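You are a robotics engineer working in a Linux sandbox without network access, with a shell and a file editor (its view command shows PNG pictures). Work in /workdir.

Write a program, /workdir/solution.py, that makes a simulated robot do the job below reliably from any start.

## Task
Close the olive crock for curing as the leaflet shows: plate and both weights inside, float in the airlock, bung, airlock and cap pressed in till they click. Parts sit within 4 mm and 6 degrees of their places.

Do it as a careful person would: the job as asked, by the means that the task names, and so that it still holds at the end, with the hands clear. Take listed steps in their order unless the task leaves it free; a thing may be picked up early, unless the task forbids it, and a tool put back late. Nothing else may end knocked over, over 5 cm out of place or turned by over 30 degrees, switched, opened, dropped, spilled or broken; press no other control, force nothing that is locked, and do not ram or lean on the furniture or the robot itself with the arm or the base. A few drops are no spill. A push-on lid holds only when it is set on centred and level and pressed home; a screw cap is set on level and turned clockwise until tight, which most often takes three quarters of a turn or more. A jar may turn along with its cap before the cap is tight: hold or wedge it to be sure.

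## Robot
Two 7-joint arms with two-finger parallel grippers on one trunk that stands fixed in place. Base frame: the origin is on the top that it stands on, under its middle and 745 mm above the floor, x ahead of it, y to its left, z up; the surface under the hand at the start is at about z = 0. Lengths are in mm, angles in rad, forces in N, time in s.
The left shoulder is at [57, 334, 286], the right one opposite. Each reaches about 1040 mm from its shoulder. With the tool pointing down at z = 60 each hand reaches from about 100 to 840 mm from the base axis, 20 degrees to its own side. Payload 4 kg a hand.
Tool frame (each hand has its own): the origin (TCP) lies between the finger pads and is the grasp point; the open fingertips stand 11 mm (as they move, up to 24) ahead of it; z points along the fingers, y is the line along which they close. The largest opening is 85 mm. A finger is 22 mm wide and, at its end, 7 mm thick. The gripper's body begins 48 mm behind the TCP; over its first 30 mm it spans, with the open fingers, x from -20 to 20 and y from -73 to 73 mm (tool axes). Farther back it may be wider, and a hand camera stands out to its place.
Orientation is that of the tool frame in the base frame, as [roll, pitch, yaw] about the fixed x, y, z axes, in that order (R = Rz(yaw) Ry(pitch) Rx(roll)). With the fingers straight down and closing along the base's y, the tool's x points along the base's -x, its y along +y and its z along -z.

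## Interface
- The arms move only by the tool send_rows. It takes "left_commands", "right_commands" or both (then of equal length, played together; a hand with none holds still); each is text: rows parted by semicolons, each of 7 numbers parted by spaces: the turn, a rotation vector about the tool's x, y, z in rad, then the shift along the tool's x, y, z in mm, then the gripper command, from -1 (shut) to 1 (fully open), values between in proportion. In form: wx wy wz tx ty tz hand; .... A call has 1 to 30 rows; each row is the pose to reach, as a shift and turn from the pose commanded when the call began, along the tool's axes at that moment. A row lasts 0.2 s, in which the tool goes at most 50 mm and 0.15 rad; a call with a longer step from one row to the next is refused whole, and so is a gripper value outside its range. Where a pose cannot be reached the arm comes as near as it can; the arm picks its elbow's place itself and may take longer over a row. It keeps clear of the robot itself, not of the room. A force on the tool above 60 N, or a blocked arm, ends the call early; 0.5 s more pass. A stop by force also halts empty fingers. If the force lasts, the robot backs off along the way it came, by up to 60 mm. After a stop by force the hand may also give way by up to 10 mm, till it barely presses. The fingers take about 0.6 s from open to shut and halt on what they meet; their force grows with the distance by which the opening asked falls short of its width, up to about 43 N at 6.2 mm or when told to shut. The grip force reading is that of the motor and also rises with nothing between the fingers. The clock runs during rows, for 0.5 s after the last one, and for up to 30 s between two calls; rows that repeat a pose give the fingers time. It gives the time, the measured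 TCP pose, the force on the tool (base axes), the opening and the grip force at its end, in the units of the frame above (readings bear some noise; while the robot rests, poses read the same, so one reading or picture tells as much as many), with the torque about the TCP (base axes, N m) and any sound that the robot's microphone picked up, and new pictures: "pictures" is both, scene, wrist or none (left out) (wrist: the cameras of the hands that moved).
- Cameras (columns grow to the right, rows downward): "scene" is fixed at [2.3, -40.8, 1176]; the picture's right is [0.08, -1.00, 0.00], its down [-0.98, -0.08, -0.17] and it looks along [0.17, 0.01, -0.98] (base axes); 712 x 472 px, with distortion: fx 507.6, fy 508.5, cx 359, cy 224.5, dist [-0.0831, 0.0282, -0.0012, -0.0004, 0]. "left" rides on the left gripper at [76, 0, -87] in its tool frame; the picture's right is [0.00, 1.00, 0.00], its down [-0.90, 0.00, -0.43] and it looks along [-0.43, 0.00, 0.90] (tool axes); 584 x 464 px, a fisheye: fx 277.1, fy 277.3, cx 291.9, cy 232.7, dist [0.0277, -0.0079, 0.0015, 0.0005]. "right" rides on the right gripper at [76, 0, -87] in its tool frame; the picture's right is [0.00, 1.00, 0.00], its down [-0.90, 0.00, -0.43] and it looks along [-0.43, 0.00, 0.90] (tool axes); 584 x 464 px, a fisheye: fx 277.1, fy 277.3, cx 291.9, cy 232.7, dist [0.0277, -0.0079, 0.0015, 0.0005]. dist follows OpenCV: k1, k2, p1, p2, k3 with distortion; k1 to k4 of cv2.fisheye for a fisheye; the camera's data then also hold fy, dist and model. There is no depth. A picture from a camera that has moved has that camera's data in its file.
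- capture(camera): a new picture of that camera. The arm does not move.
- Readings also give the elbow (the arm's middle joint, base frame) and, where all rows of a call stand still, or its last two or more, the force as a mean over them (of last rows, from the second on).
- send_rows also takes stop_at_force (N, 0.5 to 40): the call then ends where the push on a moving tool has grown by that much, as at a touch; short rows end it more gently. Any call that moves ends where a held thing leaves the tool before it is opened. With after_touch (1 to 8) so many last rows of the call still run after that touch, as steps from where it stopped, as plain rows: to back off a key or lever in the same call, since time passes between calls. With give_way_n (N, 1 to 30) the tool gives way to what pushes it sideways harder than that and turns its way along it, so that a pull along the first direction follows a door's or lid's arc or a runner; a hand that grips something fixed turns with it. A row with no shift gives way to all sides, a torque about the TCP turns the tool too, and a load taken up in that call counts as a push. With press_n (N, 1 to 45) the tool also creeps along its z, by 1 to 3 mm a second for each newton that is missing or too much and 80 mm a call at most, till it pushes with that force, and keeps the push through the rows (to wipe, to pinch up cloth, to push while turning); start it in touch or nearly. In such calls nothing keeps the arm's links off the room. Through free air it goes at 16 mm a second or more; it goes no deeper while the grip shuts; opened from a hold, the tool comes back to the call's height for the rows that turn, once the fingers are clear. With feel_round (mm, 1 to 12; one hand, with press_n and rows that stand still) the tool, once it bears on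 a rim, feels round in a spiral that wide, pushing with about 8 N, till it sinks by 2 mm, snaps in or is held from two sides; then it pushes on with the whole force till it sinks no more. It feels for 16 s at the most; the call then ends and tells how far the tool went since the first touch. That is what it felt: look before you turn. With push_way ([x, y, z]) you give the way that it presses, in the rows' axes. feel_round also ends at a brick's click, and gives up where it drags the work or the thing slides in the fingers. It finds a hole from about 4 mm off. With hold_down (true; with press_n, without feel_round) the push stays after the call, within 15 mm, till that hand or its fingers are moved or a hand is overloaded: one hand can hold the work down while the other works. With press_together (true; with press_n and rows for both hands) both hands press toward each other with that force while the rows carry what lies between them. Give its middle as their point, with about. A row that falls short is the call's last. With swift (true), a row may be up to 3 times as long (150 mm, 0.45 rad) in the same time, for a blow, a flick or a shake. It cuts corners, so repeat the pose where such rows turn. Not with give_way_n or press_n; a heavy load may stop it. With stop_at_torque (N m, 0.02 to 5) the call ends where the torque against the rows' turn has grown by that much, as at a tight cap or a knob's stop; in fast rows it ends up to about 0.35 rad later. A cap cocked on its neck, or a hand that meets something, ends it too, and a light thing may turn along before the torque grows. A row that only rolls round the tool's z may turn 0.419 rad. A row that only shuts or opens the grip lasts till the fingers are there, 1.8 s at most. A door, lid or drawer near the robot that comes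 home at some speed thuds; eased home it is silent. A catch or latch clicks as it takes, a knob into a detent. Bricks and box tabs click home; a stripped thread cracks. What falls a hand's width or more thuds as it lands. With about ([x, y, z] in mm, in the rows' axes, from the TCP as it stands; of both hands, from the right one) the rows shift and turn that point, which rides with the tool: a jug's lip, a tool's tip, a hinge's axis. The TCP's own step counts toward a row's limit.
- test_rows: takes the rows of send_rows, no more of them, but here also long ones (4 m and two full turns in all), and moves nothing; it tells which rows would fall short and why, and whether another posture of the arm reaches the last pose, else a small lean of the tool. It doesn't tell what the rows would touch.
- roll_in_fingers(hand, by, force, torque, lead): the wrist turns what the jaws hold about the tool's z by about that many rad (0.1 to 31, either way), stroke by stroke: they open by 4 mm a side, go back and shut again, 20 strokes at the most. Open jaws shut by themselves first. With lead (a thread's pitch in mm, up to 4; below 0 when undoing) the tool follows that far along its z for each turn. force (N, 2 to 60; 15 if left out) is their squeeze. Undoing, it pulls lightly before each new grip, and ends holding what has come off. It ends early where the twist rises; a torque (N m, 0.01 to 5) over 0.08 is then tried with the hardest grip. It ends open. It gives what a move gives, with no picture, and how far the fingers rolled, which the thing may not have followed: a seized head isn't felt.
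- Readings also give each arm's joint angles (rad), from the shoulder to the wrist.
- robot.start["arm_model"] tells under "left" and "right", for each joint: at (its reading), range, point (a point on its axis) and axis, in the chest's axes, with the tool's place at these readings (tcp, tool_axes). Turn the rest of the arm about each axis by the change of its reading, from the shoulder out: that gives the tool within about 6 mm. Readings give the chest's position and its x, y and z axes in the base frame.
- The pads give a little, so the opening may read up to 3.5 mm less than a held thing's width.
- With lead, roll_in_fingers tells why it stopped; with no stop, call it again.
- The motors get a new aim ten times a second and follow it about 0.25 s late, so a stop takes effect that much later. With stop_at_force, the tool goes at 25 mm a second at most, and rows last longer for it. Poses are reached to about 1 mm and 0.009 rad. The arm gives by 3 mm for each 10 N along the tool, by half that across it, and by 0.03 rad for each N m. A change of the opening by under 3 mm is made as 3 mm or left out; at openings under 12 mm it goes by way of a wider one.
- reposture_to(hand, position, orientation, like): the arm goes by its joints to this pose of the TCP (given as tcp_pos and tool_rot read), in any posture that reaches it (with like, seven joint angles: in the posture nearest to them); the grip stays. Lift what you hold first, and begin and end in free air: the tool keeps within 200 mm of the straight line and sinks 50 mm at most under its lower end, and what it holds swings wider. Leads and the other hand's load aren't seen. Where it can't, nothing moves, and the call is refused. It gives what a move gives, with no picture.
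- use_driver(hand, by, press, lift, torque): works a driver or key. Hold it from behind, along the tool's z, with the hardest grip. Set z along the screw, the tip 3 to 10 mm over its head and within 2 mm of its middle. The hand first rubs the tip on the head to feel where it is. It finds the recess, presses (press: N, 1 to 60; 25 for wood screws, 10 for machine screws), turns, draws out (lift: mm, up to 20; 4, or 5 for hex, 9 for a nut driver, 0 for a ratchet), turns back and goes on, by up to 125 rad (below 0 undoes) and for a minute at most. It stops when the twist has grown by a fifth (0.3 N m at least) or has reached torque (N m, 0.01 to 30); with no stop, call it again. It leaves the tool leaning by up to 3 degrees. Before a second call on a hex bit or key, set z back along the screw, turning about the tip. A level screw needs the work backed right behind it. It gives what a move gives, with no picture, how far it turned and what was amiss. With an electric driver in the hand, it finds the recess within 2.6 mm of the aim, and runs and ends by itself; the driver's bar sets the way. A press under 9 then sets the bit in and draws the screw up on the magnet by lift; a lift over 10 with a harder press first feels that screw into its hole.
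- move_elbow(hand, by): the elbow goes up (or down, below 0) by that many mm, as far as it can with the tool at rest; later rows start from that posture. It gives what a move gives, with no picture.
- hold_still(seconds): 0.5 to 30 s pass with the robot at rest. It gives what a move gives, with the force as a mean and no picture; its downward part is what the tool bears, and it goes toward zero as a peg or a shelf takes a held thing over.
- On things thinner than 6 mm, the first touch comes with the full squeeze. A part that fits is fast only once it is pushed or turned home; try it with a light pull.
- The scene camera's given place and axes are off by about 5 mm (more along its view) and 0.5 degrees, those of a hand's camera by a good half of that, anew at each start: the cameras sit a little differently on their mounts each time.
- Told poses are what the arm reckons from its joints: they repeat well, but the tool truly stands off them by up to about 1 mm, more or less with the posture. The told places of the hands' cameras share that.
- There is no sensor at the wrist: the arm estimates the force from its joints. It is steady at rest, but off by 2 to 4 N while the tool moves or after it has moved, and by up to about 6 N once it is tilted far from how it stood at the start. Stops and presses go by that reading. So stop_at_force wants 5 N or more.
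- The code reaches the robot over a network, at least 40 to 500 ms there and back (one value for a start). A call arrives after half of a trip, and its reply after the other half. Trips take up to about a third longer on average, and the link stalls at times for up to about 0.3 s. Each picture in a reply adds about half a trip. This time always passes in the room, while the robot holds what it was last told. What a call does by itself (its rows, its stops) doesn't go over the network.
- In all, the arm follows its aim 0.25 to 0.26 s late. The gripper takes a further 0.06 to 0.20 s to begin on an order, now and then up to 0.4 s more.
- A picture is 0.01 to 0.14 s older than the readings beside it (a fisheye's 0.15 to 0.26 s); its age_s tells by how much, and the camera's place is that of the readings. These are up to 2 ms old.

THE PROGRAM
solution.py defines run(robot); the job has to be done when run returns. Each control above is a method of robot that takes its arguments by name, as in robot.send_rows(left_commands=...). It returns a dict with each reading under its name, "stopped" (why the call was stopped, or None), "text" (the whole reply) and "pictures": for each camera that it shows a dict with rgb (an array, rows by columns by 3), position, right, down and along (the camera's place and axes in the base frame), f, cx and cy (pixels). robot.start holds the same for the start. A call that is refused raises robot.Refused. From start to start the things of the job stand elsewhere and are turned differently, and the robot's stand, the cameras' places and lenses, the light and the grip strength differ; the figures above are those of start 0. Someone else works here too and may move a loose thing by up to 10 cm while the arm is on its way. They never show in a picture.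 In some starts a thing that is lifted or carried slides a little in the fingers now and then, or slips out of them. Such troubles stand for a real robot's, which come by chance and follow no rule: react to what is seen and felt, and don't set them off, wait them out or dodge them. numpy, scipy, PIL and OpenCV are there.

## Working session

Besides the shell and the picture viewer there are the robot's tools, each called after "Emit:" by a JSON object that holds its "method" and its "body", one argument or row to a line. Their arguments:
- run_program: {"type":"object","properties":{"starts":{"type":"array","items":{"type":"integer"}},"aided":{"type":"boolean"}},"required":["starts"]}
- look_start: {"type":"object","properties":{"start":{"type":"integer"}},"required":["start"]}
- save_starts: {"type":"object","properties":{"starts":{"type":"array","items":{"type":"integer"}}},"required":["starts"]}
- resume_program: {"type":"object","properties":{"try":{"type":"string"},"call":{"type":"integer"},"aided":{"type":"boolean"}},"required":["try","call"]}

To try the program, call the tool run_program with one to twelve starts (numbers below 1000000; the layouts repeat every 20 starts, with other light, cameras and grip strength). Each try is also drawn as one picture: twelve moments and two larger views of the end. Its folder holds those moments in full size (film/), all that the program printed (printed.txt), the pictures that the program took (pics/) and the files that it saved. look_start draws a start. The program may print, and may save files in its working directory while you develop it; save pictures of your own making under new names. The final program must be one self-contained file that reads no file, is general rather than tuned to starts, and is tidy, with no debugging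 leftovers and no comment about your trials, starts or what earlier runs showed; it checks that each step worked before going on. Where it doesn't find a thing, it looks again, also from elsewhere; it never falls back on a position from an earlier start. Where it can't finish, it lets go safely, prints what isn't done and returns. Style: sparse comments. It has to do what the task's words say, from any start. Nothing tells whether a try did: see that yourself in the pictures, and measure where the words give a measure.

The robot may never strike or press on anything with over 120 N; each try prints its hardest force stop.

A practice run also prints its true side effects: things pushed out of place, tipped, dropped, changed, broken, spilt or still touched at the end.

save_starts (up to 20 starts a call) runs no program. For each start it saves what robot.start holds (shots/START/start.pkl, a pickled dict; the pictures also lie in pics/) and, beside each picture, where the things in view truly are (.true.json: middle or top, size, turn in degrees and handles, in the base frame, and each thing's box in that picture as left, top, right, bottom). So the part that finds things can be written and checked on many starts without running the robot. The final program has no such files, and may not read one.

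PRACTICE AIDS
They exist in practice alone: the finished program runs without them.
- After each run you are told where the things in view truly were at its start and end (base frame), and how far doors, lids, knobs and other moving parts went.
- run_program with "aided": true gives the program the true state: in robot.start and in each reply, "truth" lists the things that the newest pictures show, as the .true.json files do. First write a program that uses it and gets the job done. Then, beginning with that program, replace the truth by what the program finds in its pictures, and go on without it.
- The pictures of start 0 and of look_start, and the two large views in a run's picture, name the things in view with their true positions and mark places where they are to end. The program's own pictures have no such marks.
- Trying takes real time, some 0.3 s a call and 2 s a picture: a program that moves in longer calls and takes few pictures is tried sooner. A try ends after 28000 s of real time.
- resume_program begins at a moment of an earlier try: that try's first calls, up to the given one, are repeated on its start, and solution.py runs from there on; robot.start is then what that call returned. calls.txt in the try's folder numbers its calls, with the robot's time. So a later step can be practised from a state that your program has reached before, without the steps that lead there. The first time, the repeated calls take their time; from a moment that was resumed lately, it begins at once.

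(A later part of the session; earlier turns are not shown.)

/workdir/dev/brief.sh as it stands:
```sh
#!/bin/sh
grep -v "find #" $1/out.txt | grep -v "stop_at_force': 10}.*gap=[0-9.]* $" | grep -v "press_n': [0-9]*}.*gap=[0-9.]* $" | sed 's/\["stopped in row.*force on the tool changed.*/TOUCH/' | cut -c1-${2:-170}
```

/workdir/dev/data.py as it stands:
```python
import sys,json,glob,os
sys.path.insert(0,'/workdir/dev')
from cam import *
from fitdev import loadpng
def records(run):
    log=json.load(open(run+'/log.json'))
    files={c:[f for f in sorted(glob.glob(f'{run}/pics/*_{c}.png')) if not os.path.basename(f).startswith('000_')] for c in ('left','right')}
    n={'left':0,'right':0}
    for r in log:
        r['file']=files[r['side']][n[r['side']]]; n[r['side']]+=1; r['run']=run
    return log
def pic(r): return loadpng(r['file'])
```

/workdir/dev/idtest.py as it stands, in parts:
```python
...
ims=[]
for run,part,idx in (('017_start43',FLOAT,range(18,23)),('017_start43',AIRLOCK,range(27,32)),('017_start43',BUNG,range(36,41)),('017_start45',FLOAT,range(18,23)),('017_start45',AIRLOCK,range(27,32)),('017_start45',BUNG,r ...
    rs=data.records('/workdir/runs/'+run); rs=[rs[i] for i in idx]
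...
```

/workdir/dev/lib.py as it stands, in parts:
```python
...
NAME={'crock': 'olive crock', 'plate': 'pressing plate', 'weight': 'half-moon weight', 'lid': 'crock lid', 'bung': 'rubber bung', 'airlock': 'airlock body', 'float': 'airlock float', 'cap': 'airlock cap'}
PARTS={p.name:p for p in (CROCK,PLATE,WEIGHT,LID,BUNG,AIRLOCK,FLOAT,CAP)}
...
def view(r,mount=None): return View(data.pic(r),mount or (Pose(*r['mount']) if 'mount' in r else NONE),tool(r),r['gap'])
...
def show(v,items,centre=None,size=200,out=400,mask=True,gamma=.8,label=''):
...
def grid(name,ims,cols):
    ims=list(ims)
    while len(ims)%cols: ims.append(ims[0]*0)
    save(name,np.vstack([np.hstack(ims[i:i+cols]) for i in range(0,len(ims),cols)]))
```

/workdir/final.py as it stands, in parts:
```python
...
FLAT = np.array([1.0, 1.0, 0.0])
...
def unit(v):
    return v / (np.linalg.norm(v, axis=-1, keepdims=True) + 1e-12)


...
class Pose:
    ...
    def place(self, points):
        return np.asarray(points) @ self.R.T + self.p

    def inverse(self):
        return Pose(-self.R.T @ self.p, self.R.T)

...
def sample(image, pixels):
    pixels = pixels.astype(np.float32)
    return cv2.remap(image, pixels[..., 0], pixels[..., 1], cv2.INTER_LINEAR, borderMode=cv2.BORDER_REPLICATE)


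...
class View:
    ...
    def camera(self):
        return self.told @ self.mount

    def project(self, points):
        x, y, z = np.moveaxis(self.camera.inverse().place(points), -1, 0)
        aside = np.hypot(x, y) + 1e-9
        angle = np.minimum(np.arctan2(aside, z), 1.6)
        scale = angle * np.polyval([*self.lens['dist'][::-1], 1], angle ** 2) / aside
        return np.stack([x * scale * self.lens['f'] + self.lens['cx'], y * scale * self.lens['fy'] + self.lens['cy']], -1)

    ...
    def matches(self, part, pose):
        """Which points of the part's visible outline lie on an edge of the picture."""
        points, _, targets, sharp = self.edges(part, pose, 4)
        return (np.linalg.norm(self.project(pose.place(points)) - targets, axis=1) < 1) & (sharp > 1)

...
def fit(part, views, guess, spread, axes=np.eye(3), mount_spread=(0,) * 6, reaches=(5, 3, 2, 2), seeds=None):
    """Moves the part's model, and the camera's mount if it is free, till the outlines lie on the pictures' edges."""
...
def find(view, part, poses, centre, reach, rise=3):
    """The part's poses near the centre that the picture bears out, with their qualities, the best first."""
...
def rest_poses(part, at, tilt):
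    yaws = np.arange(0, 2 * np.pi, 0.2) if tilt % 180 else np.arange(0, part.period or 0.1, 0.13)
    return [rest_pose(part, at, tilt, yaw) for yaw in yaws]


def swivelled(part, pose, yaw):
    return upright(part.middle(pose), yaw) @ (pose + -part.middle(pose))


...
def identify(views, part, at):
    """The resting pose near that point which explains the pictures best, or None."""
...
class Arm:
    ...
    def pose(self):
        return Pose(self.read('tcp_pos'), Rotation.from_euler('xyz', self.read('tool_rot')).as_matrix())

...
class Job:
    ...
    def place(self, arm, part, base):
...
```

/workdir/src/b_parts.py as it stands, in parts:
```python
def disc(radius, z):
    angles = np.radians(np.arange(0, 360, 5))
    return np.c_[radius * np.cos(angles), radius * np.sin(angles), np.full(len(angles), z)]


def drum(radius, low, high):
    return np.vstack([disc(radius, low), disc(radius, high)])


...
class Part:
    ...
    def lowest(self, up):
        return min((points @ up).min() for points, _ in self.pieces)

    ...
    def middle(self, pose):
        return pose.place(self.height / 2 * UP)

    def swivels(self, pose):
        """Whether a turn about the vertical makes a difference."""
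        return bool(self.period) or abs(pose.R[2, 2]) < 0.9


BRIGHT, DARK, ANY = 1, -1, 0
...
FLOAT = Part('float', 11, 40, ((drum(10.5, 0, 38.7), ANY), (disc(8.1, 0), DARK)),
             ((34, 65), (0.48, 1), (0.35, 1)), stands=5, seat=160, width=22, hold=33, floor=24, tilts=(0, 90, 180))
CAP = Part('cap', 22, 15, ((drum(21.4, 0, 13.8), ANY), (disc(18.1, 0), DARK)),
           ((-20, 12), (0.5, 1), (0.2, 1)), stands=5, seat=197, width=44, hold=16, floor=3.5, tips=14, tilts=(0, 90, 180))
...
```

```bash
cd /workdir; dev/brief.sh runs/020_start50 150 | grep -v "track"; grep -B12 -A12 "not where it seemed" runs/020_start50/out.txt | grep find | cut -c1-190 | head -50
```

```text
  mount right [ 0.59 -0.33 -3.58] [-0.16  0.07  0.19]
  54.8 PLAN lid at [345.0, -353.0, 5.0] tilt 0 lean 0 relay False twist 4.53 room 58
   held [-0.8, 0.0, 41.6] gap 42.3 from [344.4, -353.3, 5.7] err=[-0.6, -0.3, 0.7]
    85.7 right {'stop_at_force': 7} p=[383.5, -88.4, 150.2] F=[-0.5, 0.2, 0.0] gap=42.3 TOUCH
   inserted off [-0.1, -0.3, 0.8] foot-seat 0.8
  93.6 DONE lid off [-0.2, 1.9, 0.0]
the bung is not where it was
  identify 1 None
  identify 2 None
  identify 3 None
the bung is not where it seemed to be
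  identify 1 tilt 0 yaw 0 [0.86] err=[0.9, 0.8, -1.4]
  identify 2 tilt 0 yaw 0 [0.81, 0.78] err=[0.5, -0.6, 0.1]
  identify 3 tilt 0 yaw 0 [0.78, 0.75, 0.89] err=[0.5, -0.6, 0.1]
 211.1 PLAN bung at [284.0, -449.0, 5.0] tilt 0 lean 0 relay False twist 1.80 room 25
   held [0.4, -0.0, 37.0] gap 28.1 from [284.8, -447.8, 4.2] err=[0.8, 0.2, -0.8]
   245.4 right {'stop_at_force': 7} p=[383.5, -88.7, 167.3] F=[0.0, 0.6, 0.4] gap=29.2 TOUCH
   inserted off [0.7, -0.0, 0.8] foot-seat 0.8
   251.7 right {'stop_at_force': 6} p=[384.2, -87.5, 182.6] F=[-1.1, 0.4, 0.2] gap=6.0 TOUCH
   256.0 right {'press_n': 25} p=[384.1, -87.2, 181.4] F=[-4.2, -2.7, 25.1] gap=6.0 ['heard: snap']
 260.9 DONE bung off [-0.0, -0.5, 0.0]
the airlock is not where it was
  identify 1 None
  identify 2 None
  identify 3 None
the airlock is not where it seemed to be
  identify 1 tilt 0 yaw 0 [0.97] err=[-0.1, -0.2, 1.3]
  identify 2 tilt 0 yaw 0 [0.97, 0.96] err=[-0.3, -0.2, 0.9]
  identify 3 tilt 0 yaw 0 [0.97, 0.92, 0.98] err=[-0.2, -0.2, 1.0]
 379.6 PLAN airlock at [440.0, -508.0, 8.0] tilt 0 lean 0 relay False twist 1.75 room 43
   held [-0.3, 0.0, 60.7] gap 34.7 from [439.8, -508.1, 8.1] err=[-0.2, -0.1, 1.1]
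   413.3 right {'stop_at_force': 7} p=[383.7, -90.1, 206.5] F=[-0.6, 0.6, 2.0] gap=34.7 TOUCH
   inserted off [-0.0, -0.2, 2.8] foot-seat 2.8
   421.0 right {'stop_at_force': 6} p=[384.2, -89.1, 230.4] F=[-0.2, 0.3, 1.7] gap=23.7 TOUCH
   425.3 right {'press_n': 25} p=[384.1, -88.6, 229.0] F=[-1.5, -2.5, 24.8] gap=24.4 ['heard: snap']
 430.4 DONE airlock off [-1.1, -0.4, 0.0]
   held [19.6, -0.0, 44.0] gap 21.6 from [342.5, -504.7, 5.0] err=[-0.5, -1.7, -0.0]
   472.9 right {'stop_at_force': 6} p=[361.1, -335.1, 30.7] F=[1.1, 2.1, 3.2] gap=21.6 TOUCH
 475.4 HARNESS laid float 90
  identify 1 tilt 90 yaw 50 [0.93] err=[-1.9, -1.0, -0.7] TILT=89
  identify 2 tilt 90 yaw 50 [0.87, 0.89] err=[-0.7, -0.0, 0.7] TILT=89
  identify 3 tilt 90 yaw 50 [0.87, 0.89, 0.86] err=[-0.6, -0.0, 0.6] TILT=89
 518.7 PLAN float at [329.0, -367.0, 16.0] tilt 90 lean -44 relay False twist 0.50 room 30
   held [22.6, -0.0, 47.2] gap 20.5 from [327.9, -368.0, 12.7] err=[-1.3, -0.6, -2.8] TILT=89
   562.5 right {'stop_at_force': 7} p=[378.4, -105.2, 231.8] F=[-0.1, 1.8, -0.4] gap=20.5 
   inserted off [-0.5, 0.8, 22.4] foot-seat 22.4
 569.9 DONE float off [-1.5, 0.8, 0.0]
   held [0.1, -0.0, 35.9] gap 39.6 from [454.4, -420.5, 5.4] err=[-0.6, -0.5, 0.4]
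   610.8 right {'stop_at_force': 6} p=[357.3, -363.3, 52.2] F=[0.9, 1.3, 3.6] gap=39.6 TOUCH
 613.5 HARNESS laid cap 90
  identify 1 tilt 90 yaw -77 [0.96] err=[0.6, -1.5, 1.5] TILT=93
  identify 2 tilt 90 yaw -257 [0.75, 0.78] err=[0.3, 0.4, 1.0] TILT=93
  identify 3 tilt 90 yaw -257 [0.7, 0.79, 0.75] err=[0.3, 0.4, 1.0] TILT=93
 651.3 PLAN cap at [362.0, -389.0, 28.0] tilt 90 lean -48 relay False twist 1.20 room 42
   held [11.5, -0.0, 25.9] gap 43.2 from [361.7, -388.5, 24.0] err=[-0.0, 0.8, -3.0] TILT=93
   694.0 right {'stop_at_force': 7} p=[380.6, -103.0, 231.2] F=[-0.2, 1.2, 0.1] gap=42.8 TOUCH
   698.5 right {'press_n': 10, 'feel_round': 3} p=[380.8, -99.3, 224.7] F=[-0.3, 2.0, 1.0] gap=42.8 ['the right tool went since the first touch: [-0.1
   inserted off [0.9, 3.5, 0.1] foot-seat 0.1
   706.8 right {'stop_at_force': 6} p=[382.7, -89.0, 237.1] F=[-0.3, 0.6, 0.8] gap=14.5 TOUCH
   711.1 right {'press_n': 25} p=[382.8, -89.3, 235.6] F=[-3.9, -1.7, 23.8] gap=14.7 ['heard: snap']
 716.1 DONE cap off [-0.2, -0.8, 0.0]
   find #14 bung t0 r25: 0.74 [225.1, -382.7, 2.4] err=[-0.9, -0.7, -2.6]
   find #15 bung t0 r12: 
   find #15 bung t0 r130: 0.55 [285.3, -449.8, 1.7] err=[1.3, -1.8, -3.3]
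   find #15 bung t61 r130: 
   find #15 bung t90 r130: 0.60 [182.7, -364.3, 18.3] err=[-87.8, 83.6, -0.2]; 0.46 [182.5, -418.6, 17.9] err=[-88.0, 29.4, -0.6]
   find #15 bung t180 r130: 0.44 [290.2, -452.1, 30.2] err=[6.2, -4.1, -1.8]
   find #19 bung t0 r380: 0.80 [284.1, -449.7, 2.2] err=[0.1, -1.7, -2.8]; 0.56 [-44.5, -46.1, 2.8] err=[-328.5, 401.9, -2.2]
   find #19 bung t61 r380: 0.57 [-58.8, -33.6, 11.5] err=[-333.8, 406.7, -0.4]; 0.49 [283.2, -458.1, 10.7] err=[1.5, 1.5, -1.2]; 0.45 [449.5, -391.2, 11.5] err=[167.0, 45.1, -0.5]
   find #19 bung t90 r380: 0.71 [-54.8, -53.3, 18.2] err=[-329.9, 404.7, -0.3]; 0.46 [-71.1, -0.3, 21.4] err=[-359.5, 460.5, 2.9]
   find #19 bung t180 r380: 0.50 [284.5, -451.8, 31.4] err=[0.5, -3.8, -0.6]; 0.49 [272.2, 133.9, 28.6] err=[-11.8, 581.9, -3.4]
   find #20 bung t0 r20: 0.77 [285.0, -447.0, 3.5] err=[1.0, 1.0, -1.5]
   find #20 bung t61 r20: 0.44 [281.3, -429.8, 11.8] err=[0.4, 6.8, -0.1]
   find #20 bung t0 r20: 0.77 [284.9, -447.1, 3.5] err=[0.9, 0.9, -1.5]
   find #20 bung t61 r20: 0.44 [281.2, -429.9, 11.8] err=[0.4, 6.8, -0.1]
   find #21 bung t0 r20: 0.83 [285.6, -449.3, 3.5] err=[1.6, -1.3, -1.5]
   find #21 bung t61 r20: 0.51 [301.8, -454.5, 12.5] err=[6.5, -2.9, 0.6]
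   find #31 airlock t90 r130: 0.57 [316.0, -514.4, 21.7] err=[-129.3, 24.2, -16.3]; 0.55 [390.2, -631.3, 23.0] err=[-18.8, -123.5, -15.0]; 0.44 [449.3, -359.2, 18.3] err=[33.9, 129.9, -19.7]
   find #31 airlock t180 r130: 
   find #32 airlock t180 r20: 
   find #32 airlock t180 r20: 
   find #33 airlock t180 r20: 
   find #32 airlock t180 r20: 
   find #33 airlock t180 r20: 
   find #34 airlock t180 r20: 
   find #35 airlock t0 r380: 0.70 [439.4, -508.6, 7.9] err=[-0.6, -0.6, 0.9]; 0.45 [607.9, -284.2, 7.9] err=[167.9, 223.8, 0.9]
   find #35 airlock t90 r380: 0.53 [628.4, -244.1, 21.8] err=[187.3, 232.9, -16.2]; 0.49 [631.6, -299.0, 20.7] err=[180.1, 180.2, -17.3]; 0.43 [574.3, -206.6, 21.3] err=[164.5, 308.5, -16.7]
   find #35 airlock t180 r380: 0.50 [438.7, -519.3, 65.9] err=[-1.3, -11.3, -3.1]; 0.42 [611.3, -283.3, 65.0] err=[171.3, 224.7, -4.0]
   find #36 airlock t0 r20: 0.89 [439.9, -508.2, 8.2] err=[-0.1, -0.2, 1.2]
   find #36 airlock t180 r20: 0.47 [440.4, -507.2, 68.7] err=[0.4, 0.8, -0.3]
   find #36 airlock t0 r20: 0.89 [439.9, -508.2, 8.2] err=[-0.1, -0.2, 1.2]
   find #36 airlock t180 r20: 0.47 [440.5, -507.2, 68.7] err=[0.5, 0.8, -0.3]
   find #37 airlock t0 r20: 0.89 [439.3, -508.1, 8.0] err=[-0.7, -0.1, 1.0]
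   find #37 airlock t180 r20: 0.46 [440.2, -508.6, 70.8] err=[0.2, -0.6, 1.8]
   find #36 airlock t0 r20: 0.89 [439.9, -508.2, 8.2] err=[-0.1, -0.2, 1.2]
```

```bash
cd /workdir/dev; grep -A3 "139.5 right" ../runs/020_start54/out.txt | cut -c1-700; cat > z.py <<'E'
from lib import *
ims=[]
for run in ('020_start50','020_start53'):
    rs=data.records('/workdir/runs/'+run)
    for i,r in enumerate(rs):
        name=r['tag'].split()[-1]
        if r['tag'].startswith('examine') and name in('float','cap'):
            part=PARTS[name]; t=[t for t in r['truth'] if t['name']==NAME[part.name]][-1]; v=view(r)
            ims.append(show(v,[],centre=v.project(np.array(t['centre'])),size=110,out=400,gamma=.7,label=f"{run[-2:]} #{i} tilt {t['tilt']}"))
grid('a',ims,3)
E
python3 z.py
```

```text
   139.5 right  p=[135.0, -194.9, 160.0] F=[-0.9, -0.5, -0.4] gap=28.1 ['right hand out of reach, approached as far as the arm can: row 5 (row 5: joint 4 at its end (1 is at the shoulder); short by 6.0 mm and 0.08']
row 1 steps farther than a row can; nothing moved
   track #16 [-8.8, 0.4, 30.4] foot-seat 40.3 gap 28.1 err=[-0.1, 0.3, -1.9]
   find #16 lid t0 r20: 0.64 [384.5, 111.3, 108.0] err=[-0.5, -0.7, 0.0]
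```

View /workdir/view/a.png

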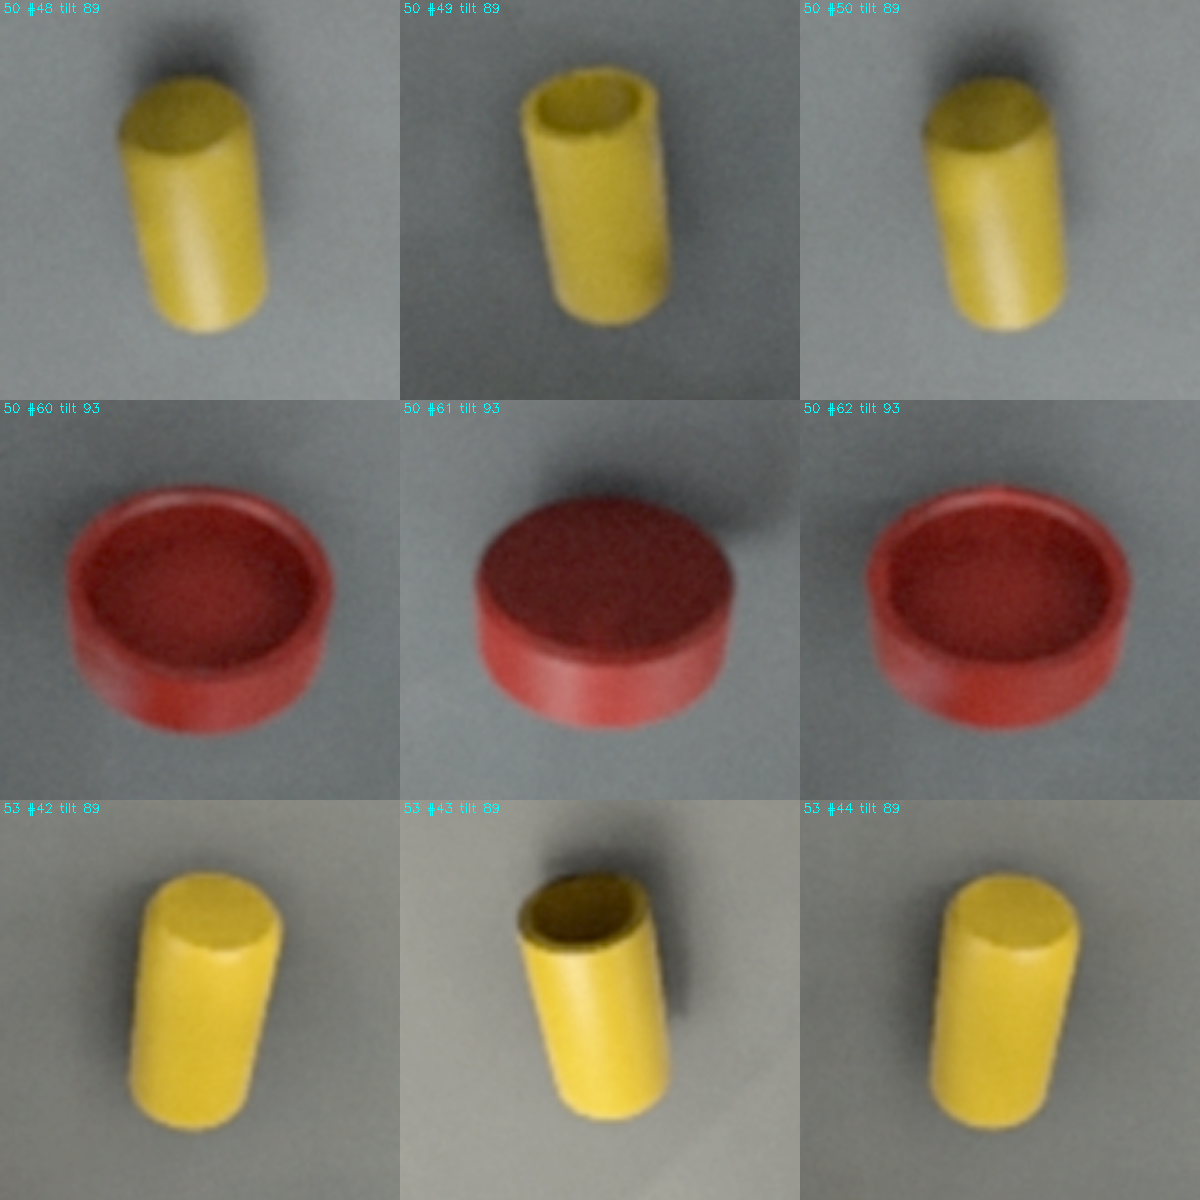

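```bash
cd /workdir/dev; cat > z.py <<'E'
from lib import *
F=replace(FLOAT,pieces=((drum(10.5,0.3,39.2),ANY),)); C=replace(CAP,pieces=((drum(21.4,0.3,14.3),ANY),))
rows=[]
for run in ('018_start48','019_start49','020_start50','020_start53'):
    rs=data.records('/workdir/runs/'+run)
    for name,part in (('float',F),('cap',C)):
        idx=[i for i,r in enumerate(rs) if r['tag'].startswith('examine') and r['tag'].endswith(name)][:3]
        groups=[idx] if idx else []
        groups+=[[i for i,r in enumerate(rs) if r['tag'].startswith('fetch') and r['tag'].endswith(name)][:2]]
        for g in groups:
            if not g: continue
            vs=[view(rs[i]) for i in g]; t=[t for t in rs[g[0]]['truth'] if t['name']==NAME[name]][-1]
            p=identify(vs,part,np.array(t['centre']))
            for i,v in zip(g,vs):
                eye=p.inverse().place(v.camera.p); level=0 if eye[2]<0 else part.height
                R=10.5 if name=='float' else 21.4
                L=lambda r: sample(v.lab,v.project(p.place(disc(r,level)))[None])[0,:,0]
                out=[]
                for a,b in ((1.2,4),(1.5,4),(1.8,4.5)):
                    d=1-L(R-b)/L(R-a); out.append(np.percentile(d,[25,50]).round(2).tolist())
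                allL=np.concatenate([L(r) for r in np.linspace(1,R-3,6)])
                print(run[-2:],i,name,'tilt',t['tilt'],round(np.degrees(p.tilt)),'cos',abs(unit(eye)[2]).round(2),out,'std',(allL.std()/allL.mean()).round(3))
E
python3 z.py
```

```text
48 55 float tilt 180 180 cos 0.65 [[0.58, 0.61], [0.57, 0.61], [0.57, 0.59]] std 0.287
48 56 float tilt 180 180 cos 0.64 [[0.13, 0.35], [0.16, 0.31], [0.19, 0.33]] std 0.304
48 57 float tilt 180 180 cos 0.64 [[0.57, 0.64], [0.58, 0.62], [0.54, 0.59]] std 0.344
48 49 float tilt 0 180 cos 0.64 [[-0.3, -0.22], [-0.2, -0.16], [-0.12, -0.1]] std 0.01
48 50 float tilt 0 180 cos 0.37 [[-0.29, -0.25], [-0.25, -0.16], [-0.21, -0.09]] std 0.04
49 57 float tilt 180 180 cos 0.64 [[0.57, 0.67], [0.57, 0.66], [0.62, 0.68]] std 0.492
49 58 float tilt 180 180 cos 0.65 [[0.08, 0.28], [0.15, 0.22], [0.11, 0.25]] std 0.196
49 59 float tilt 180 180 cos 0.65 [[0.56, 0.66], [0.56, 0.63], [0.6, 0.68]] std 0.549
49 51 float tilt 0 180 cos 0.66 [[-0.32, -0.17], [-0.24, -0.11], [-0.16, -0.06]] std 0.01
49 52 float tilt 0 180 cos 0.37 [[-0.44, -0.1], [-0.37, -0.08], [-0.32, -0.05]] std 0.051
49 75 cap tilt 180 180 cos 0.68 [[0.15, 0.25], [0.14, 0.25], [0.18, 0.33]] std 0.366
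49 76 cap tilt 180 180 cos 0.69 [[0.08, 0.2], [0.06, 0.2], [0.03, 0.2]] std 0.228
49 77 cap tilt 180 180 cos 0.69 [[0.14, 0.27], [0.13, 0.27], [0.22, 0.32]] std 0.356
49 69 cap tilt 0 180 cos 0.99 [[-0.1, -0.08], [-0.09, -0.07], [-0.08, -0.05]] std 0.031
49 70 cap tilt 0 180 cos 0.98 [[-0.22, -0.14], [-0.13, -0.09], [-0.07, -0.05]] std 0.068
50 48 float tilt 89 90 cos 0.64 [[-0.14, 0.03], [-0.11, 0.02], [-0.09, 0.0]] std 0.118
50 49 float tilt 89 90 cos 0.7 [[-0.1, 0.21], [-0.06, 0.16], [-0.01, 0.1]] std 0.077
50 50 float tilt 89 90 cos 0.63 [[-0.16, 0.03], [-0.13, 0.01], [-0.1, -0.0]] std 0.121
50 45 float tilt 0 180 cos 0.64 [[-0.35, -0.27], [-0.28, -0.19], [-0.22, -0.12]] std 0.017
50 46 float tilt 0 180 cos 0.36 [[-0.22, -0.18], [-0.16, -0.13], [-0.16, -0.09]] std 0.025
50 60 cap tilt 93 90 cos 0.69 [[-0.2, 0.11], [-0.18, 0.09], [-0.08, 0.11]] std 0.26
50 61 cap tilt 93 90 cos 0.72 [[0.28, 0.45], [0.23, 0.42], [0.16, 0.39]] std 0.276
50 62 cap tilt 93 90 cos 0.67 [[-0.02, 0.19], [-0.01, 0.17], [0.07, 0.18]] std 0.259
50 57 cap tilt 0 180 cos 0.99 [[-0.2, -0.14], [-0.14, -0.1], [-0.11, -0.07]] std 0.031
50 58 cap tilt 0 180 cos 0.98 [[-0.17, -0.09], [-0.12, -0.06], [-0.08, -0.04]] std 0.027
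53 42 float tilt 89 90 cos 0.63 [[-0.11, -0.08], [-0.08, -0.04], [-0.05, -0.02]] std 0.045
53 43 float tilt 89 90 cos 0.75 [[0.35, 0.61], [0.28, 0.57], [0.23, 0.52]] std 0.214
53 44 float tilt 89 90 cos 0.62 [[-0.13, -0.1], [-0.09, -0.05], [-0.06, -0.02]] std 0.043
53 39 float tilt 0 180 cos 0.65 [[-0.16, -0.09], [-0.1, -0.06], [-0.06, -0.03]] std 0.01
53 40 float tilt 0 180 cos 0.37 [[-0.14, -0.05], [-0.11, -0.03], [-0.06, -0.02]] std 0.02
```

```bash
cd /workdir/dev; cat > z.py <<'E'
from lib import *
F=replace(FLOAT,pieces=((drum(10.5,0.3,39.2),ANY),)); C=replace(CAP,pieces=((drum(21.4,0.3,14.3),ANY),))
ims=[]
for run,name,part in (('020_start50','float',F),('020_start50','cap',C),('020_start53','float',F)):
    rs=data.records('/workdir/runs/'+run)
    g=[i for i,r in enumerate(rs) if r['tag'].startswith('examine') and r['tag'].endswith(name)][:3]
    vs=[view(rs[i]) for i in g]; t=[t for t in rs[g[0]]['truth'] if t['name']==NAME[name]][-1]
    p=identify(vs,part,np.array(t['centre'])); print(part.middle(p)-t['centre'])
    for v in vs:
        eye=p.inverse().place(v.camera.p); level=0.3 if eye[2]<0 else part.pieces[0][0][-1,2]
        P=replace(part,pieces=part.pieces+((disc(part.radius-3.5,level),ANY),))
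        ims.append(show(v,[(P,p)],size=110,out=400,gamma=.7))
grid('a',ims,3)
E
python3 z.py
```

```text
[-1.2069956  -0.72617893  1.05545661]
[ 0.40829548 -0.28531637  0.89124771]
[0.00739806 1.07307887 0.63380043]
```

View /workdir/view/a.png

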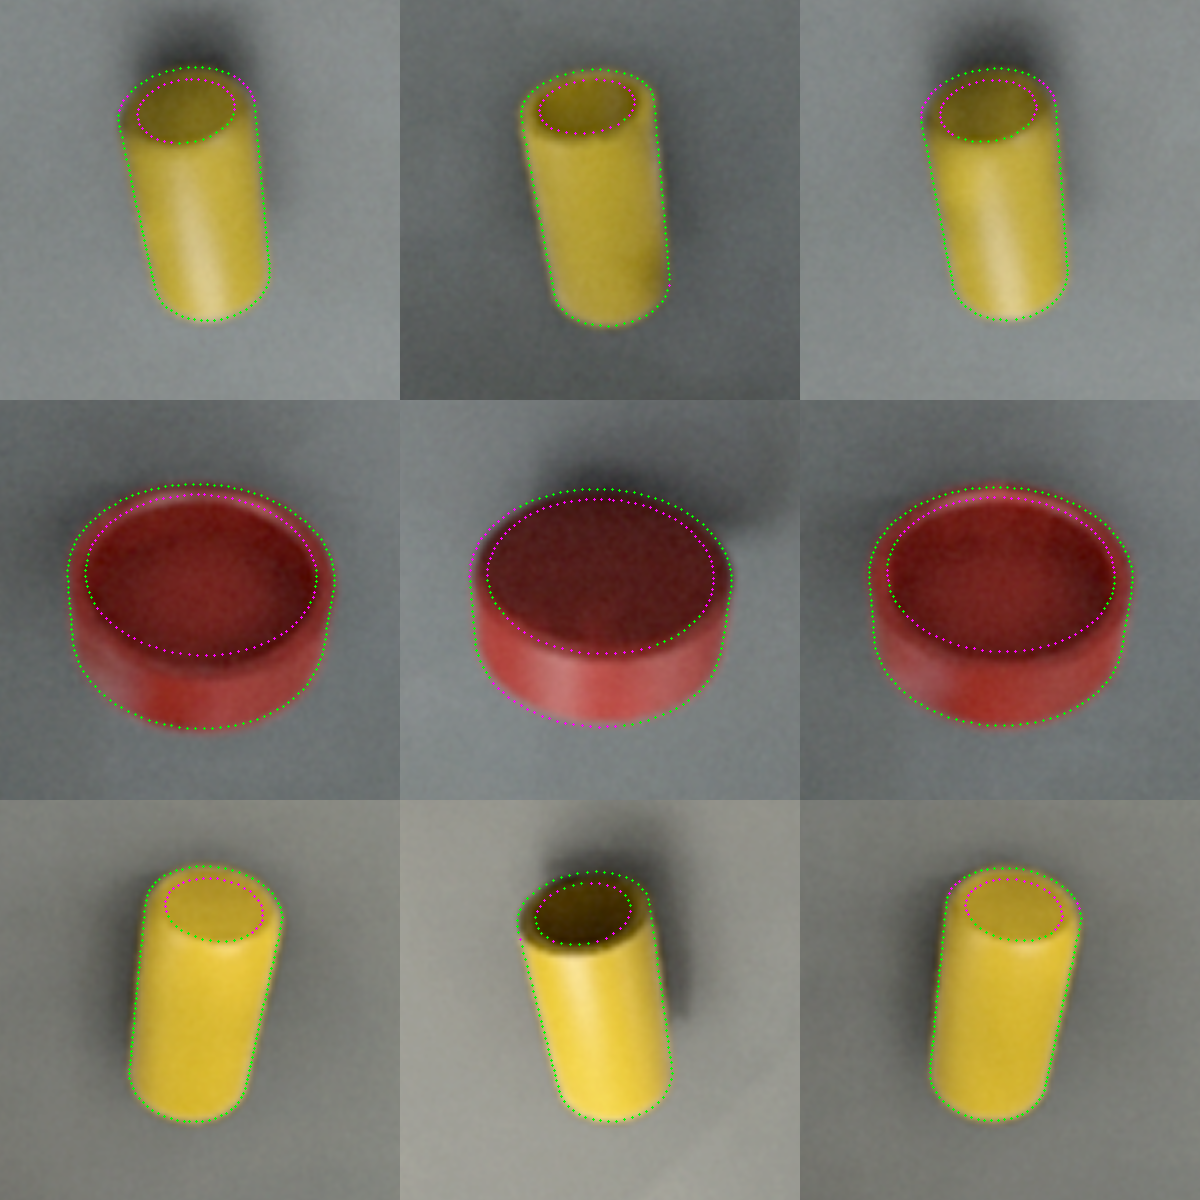

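```bash
cd /workdir/dev; cat > z.py <<'E'
from lib import *
F=replace(FLOAT,pieces=((drum(10.5,0.3,39.2),ANY),)); C=replace(CAP,pieces=((drum(21.4,0.3,14.3),ANY),))
for name,part in (('float',F),('cap',C)):
  for run in ('018_start48','019_start49','020_start50','020_start53','017_start43','017_start45'):
        rs=data.records('/workdir/runs/'+run)
        idx=[i for i,r in enumerate(rs) if r['tag'].startswith('examine') and r['tag'].endswith(name)][:2]
        if run.startswith('017'): idx=[19,22] if name=='float' else [11,13]
        groups=[idx] if idx else []
        if not run.startswith('017'): groups+=[[i for i,r in enumerate(rs) if r['tag'].startswith('fetch') and r['tag'].endswith(name)][:1]]
        for g in groups:
            if not g: continue
            vs=[view(rs[i]) for i in g]; t=[t for t in rs[g[0]]['truth'] if t['name']==NAME[name]][-1]
            p=identify(vs,part,np.array(t['centre']))
            for i,v in zip(g,vs):
                eye=p.inverse().place(v.camera.p); level=0 if eye[2]<0 else part.height+.5
                R=10.5 if name=='float' else 21.4
                S=lambda im,pts: sample(im,v.project(p.place(pts))[None])[0]
                face=np.vstack([disc(r*R,level) for r in (.2,.35,.5,.62)])
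                side=np.vstack([disc(R,z*part.height) for z in (.3,.5,.7)]); side=side[unit(side*FLAT)@unit(eye*FLAT)>.5]
                L=S(v.lab,face)[:,0]; q=np.percentile(L,[15,50,85])
                print(run[-2:],i,name,'tilt',t['tilt'],'cos',abs(unit(eye)[2]).round(2),'S face %.3f side %.3f'%(np.median(S(v.hsv,face)[:,1]),np.median(S(v.hsv,side)[:,1])),'L %.0f spread %.3f'%(q[1],(q[2]-q[0])/q[1]))
E
python3 z.py
```

```text
48 55 float tilt 180 cos 0.65 S face 0.981 side 0.808 L 19 spread 0.493
48 56 float tilt 180 cos 0.64 S face 0.959 side 0.805 L 25 spread 0.224
48 49 float tilt 0 cos 0.64 S face 0.801 side 0.842 L 78 spread 0.015
49 57 float tilt 180 cos 0.64 S face 0.996 side 0.797 L 17 spread 0.759
49 58 float tilt 180 cos 0.65 S face 0.973 side 0.848 L 31 spread 0.234
49 51 float tilt 0 cos 0.66 S face 0.857 side 0.849 L 83 spread 0.009
50 48 float tilt 89 cos 0.76 S face 0.883 side 0.759 L 27 spread 0.268
50 49 float tilt 89 cos 0.56 S face 0.929 side 0.819 L 29 spread 0.159
50 45 float tilt 0 cos 0.64 S face 0.752 side 0.844 L 69 spread 0.011
53 42 float tilt 89 cos 0.63 S face 0.879 side 0.864 L 54 spread 0.083
53 43 float tilt 89 cos 0.75 S face 0.985 side 0.798 L 10 spread 0.463
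53 39 float tilt 0 cos 0.65 S face 0.843 side 0.892 L 64 spread 0.020
43 19 float tilt 89 cos 0.43 S face 0.713 side 0.831 L 52 spread 0.230
43 22 float tilt 89 cos 0.51 S face 0.868 side 0.755 L 29 spread 0.141
45 19 float tilt 89 cos 0.42 S face 0.717 side 0.865 L 50 spread 0.217
45 22 float tilt 89 cos 0.5 S face 0.808 side 0.743 L 27 spread 0.140
49 75 cap tilt 180 cos 0.68 S face 0.834 side 0.828 L 26 spread 0.909
49 76 cap tilt 180 cos 0.69 S face 0.877 side 0.832 L 23 spread 0.616
49 69 cap tilt 0 cos 0.99 S face 0.781 side 0.584 L 38 spread 0.065
50 60 cap tilt 93 cos 0.69 S face 0.862 side 0.744 L 14 spread 0.322
50 61 cap tilt 93 cos 0.72 S face 0.810 side 0.669 L 9 spread 0.193
50 57 cap tilt 0 cos 0.99 S face 0.799 side 0.542 L 30 spread 0.049
43 11 cap tilt 0 cos 0.88 S face 0.504 side 0.705 L 55 spread 0.032
43 13 cap tilt 0 cos 0.82 S face 0.776 side 0.748 L 39 spread 0.015
45 11 cap tilt 0 cos 0.88 S face 0.552 side 0.753 L 62 spread 0.029
45 13 cap tilt 0 cos 0.82 S face 0.777 side 0.723 L 49 spread 0.009
```

```bash
cd /workdir/dev; cat > idtest.py <<'E'
from lib import *
import sys
def sets():
    for run in sorted(glob.glob('/workdir/runs/*/log.json')):
        run=os.path.dirname(run)
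        if run.split('/')[-1]<'018': continue
        rs=data.records(run); g=[]
        for i,r in enumerate(rs):
            if r['tag'].startswith('examine'):
                g.append(i)
                if len(g)==3: yield run,rs,g; g=[]
            else: g=[]
def ident(views, part, at, th):
    poses = [pose for view in views for tilt in part.tilts for _, pose in find(view, part, rest_poses(part, at, tilt), at, 20)[:1]]
    poses += [swivelled(part, pose, np.pi) for pose in poses if part.swivels(pose)]
    poses = [fit(part, views, pose, (3, 3, 2, 0, 0, 0.1 * part.swivels(pose))) for pose in poses]
    poses = [pose for pose in poses if -3 < pose.p[2] + part.lowest(pose.R[2]) < 10]
    out={}
    for p in poses:
        k=(round(np.degrees(p.tilt)),int(round(np.degrees(p.yaw)/30))%12*30 if part.swivels(p) else 0)
        out[k]=max(out.get(k,-99),round(sum(np.sum(v.matches(part,p)-th) for v in views)))
    return sorted(out.items(),key=lambda kv:-kv[1])[:3]
F2=replace(FLOAT,pieces=((drum(10.5,0.3,38.7),ANY),(disc(8.1,0),DARK),(disc(9.3,40),ANY)))
C2=replace(CAP,pieces=((drum(21.4,0.3,13.8),ANY),(disc(18.1,0),DARK),(disc(20.2,15),ANY)))
for run,rs,g in sets():
    part=PARTS[rs[g[0]]['tag'].split()[-1]]; ts=[t for t in rs[g[0]]['truth'] if t['name']==NAME[part.name]]
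    if not ts or (len(sys.argv)>1 and part.name not in sys.argv[1:]): continue
    t=ts[0]; vs=[view(rs[i]) for i in g]
    print(run[-11:],g[0],part.name,'true',t['tilt'],*[ident(vs,P,np.array(t['centre']),th) for P,th in ((part,.5),(part,.3))+((({'float':F2,'cap':C2}[part.name],.4),) if part.name in('float','cap') else ())],sep='  ')
E
python3 idtest.py
```

```text
018_start48  20  bung  true  90  [((90, 30), 134), ((0, 0), 9), ((61, 30), 3)]  [((90, 30), 216), ((61, 30), 79), ((0, 0), 77)]
018_start48  37  airlock  true  180  [((180, 0), 144), ((90, 30), -99), ((90, 210), -99)]  [((180, 0), 278), ((90, 30), -22), ((90, 210), -99)]
018_start48  55  float  true  180  [((180, 0), 202), ((0, 0), 126), ((90, 300), -10)]  [((180, 0), 302), ((0, 0), 189), ((90, 120), 66)]  [((180, 0), 247), ((0, 0), 208), ((90, 300), 35)]
019_start47  16  bung  true  90  [((90, 30), 90), ((61, 30), 14), ((0, 0), -13)]  [((90, 30), 174), ((61, 30), 91), ((0, 0), 56)]
019_start49  15  bung  true  0  [((0, 0), 138), ((61, 30), -25), ((61, 210), -42)]  [((0, 0), 221), ((61, 30), 76), ((61, 210), 22)]
019_start49  33  airlock  true  180  [((180, 0), 42)]  [((180, 0), 182)]
019_start49  37  airlock  true  180  [((180, 0), 144)]  [((180, 0), 277)]
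019_start49  57  float  true  180  [((180, 0), 222), ((0, 0), 141), ((90, 120), -18)]  [((180, 0), 321), ((0, 0), 203), ((90, 120), 40)]  [((180, 0), 268), ((0, 0), 215), ((90, 120), 0)]
019_start49  75  cap  true  180  [((0, 0), 176), ((180, 0), 168), ((90, 300), -44)]  [((180, 0), 299), ((0, 0), 248), ((90, 300), 75)]  [((0, 0), 253), ((180, 0), 208), ((90, 120), 72)]
020_start50  16  bung  true  0  [((0, 0), 98), ((61, 60), -4), ((61, 90), -10)]  [((0, 0), 148), ((61, 60), 46), ((61, 90), 40)]
020_start50  20  bung  true  0  [((0, 0), 124), ((61, 150), -32), ((61, 300), -48)]  [((0, 0), 194), ((61, 150), 45), ((61, 300), 26)]
020_start50  32  airlock  true  0  [((0, 0), 309), ((180, 0), -18)]  [((0, 0), 443), ((180, 0), 97)]
020_start50  36  airlock  true  0  [((0, 0), 403), ((180, 0), -4)]  [((0, 0), 573), ((180, 0), 128)]
020_start50  48  float  true  89  [((90, 60), 150), ((90, 240), 137), ((0, 0), -22)]  [((90, 60), 223), ((90, 240), 222), ((0, 0), 40)]  [((90, 60), 229), ((90, 240), 195), ((180, 0), -16)]
020_start50  60  cap  true  93  [((90, 90), 149), ((90, 270), 129), ((0, 0), -63)]  [((90, 90), 261), ((90, 270), 221), ((0, 0), 4)]  [((90, 90), 204), ((90, 270), 199), ((0, 0), 7)]
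020_start53  16  bung  true  90  [((90, 240), 132), ((61, 240), 5), ((0, 0), -8)]  [((90, 240), 212), ((61, 240), 79), ((0, 0), 59)]
020_start53  30  airlock  true  90  [((90, 270), 78), ((90, 90), -99)]  [((90, 270), 236), ((90, 90), 3)]
020_start53  42  float  true  89  [((90, 90), 171), ((90, 270), 154), ((0, 0), 8)]  [((90, 90), 256), ((90, 270), 227), ((0, 0), 70)]  [((90, 270), 225), ((90, 90), 217), ((180, 0), -27)]
```

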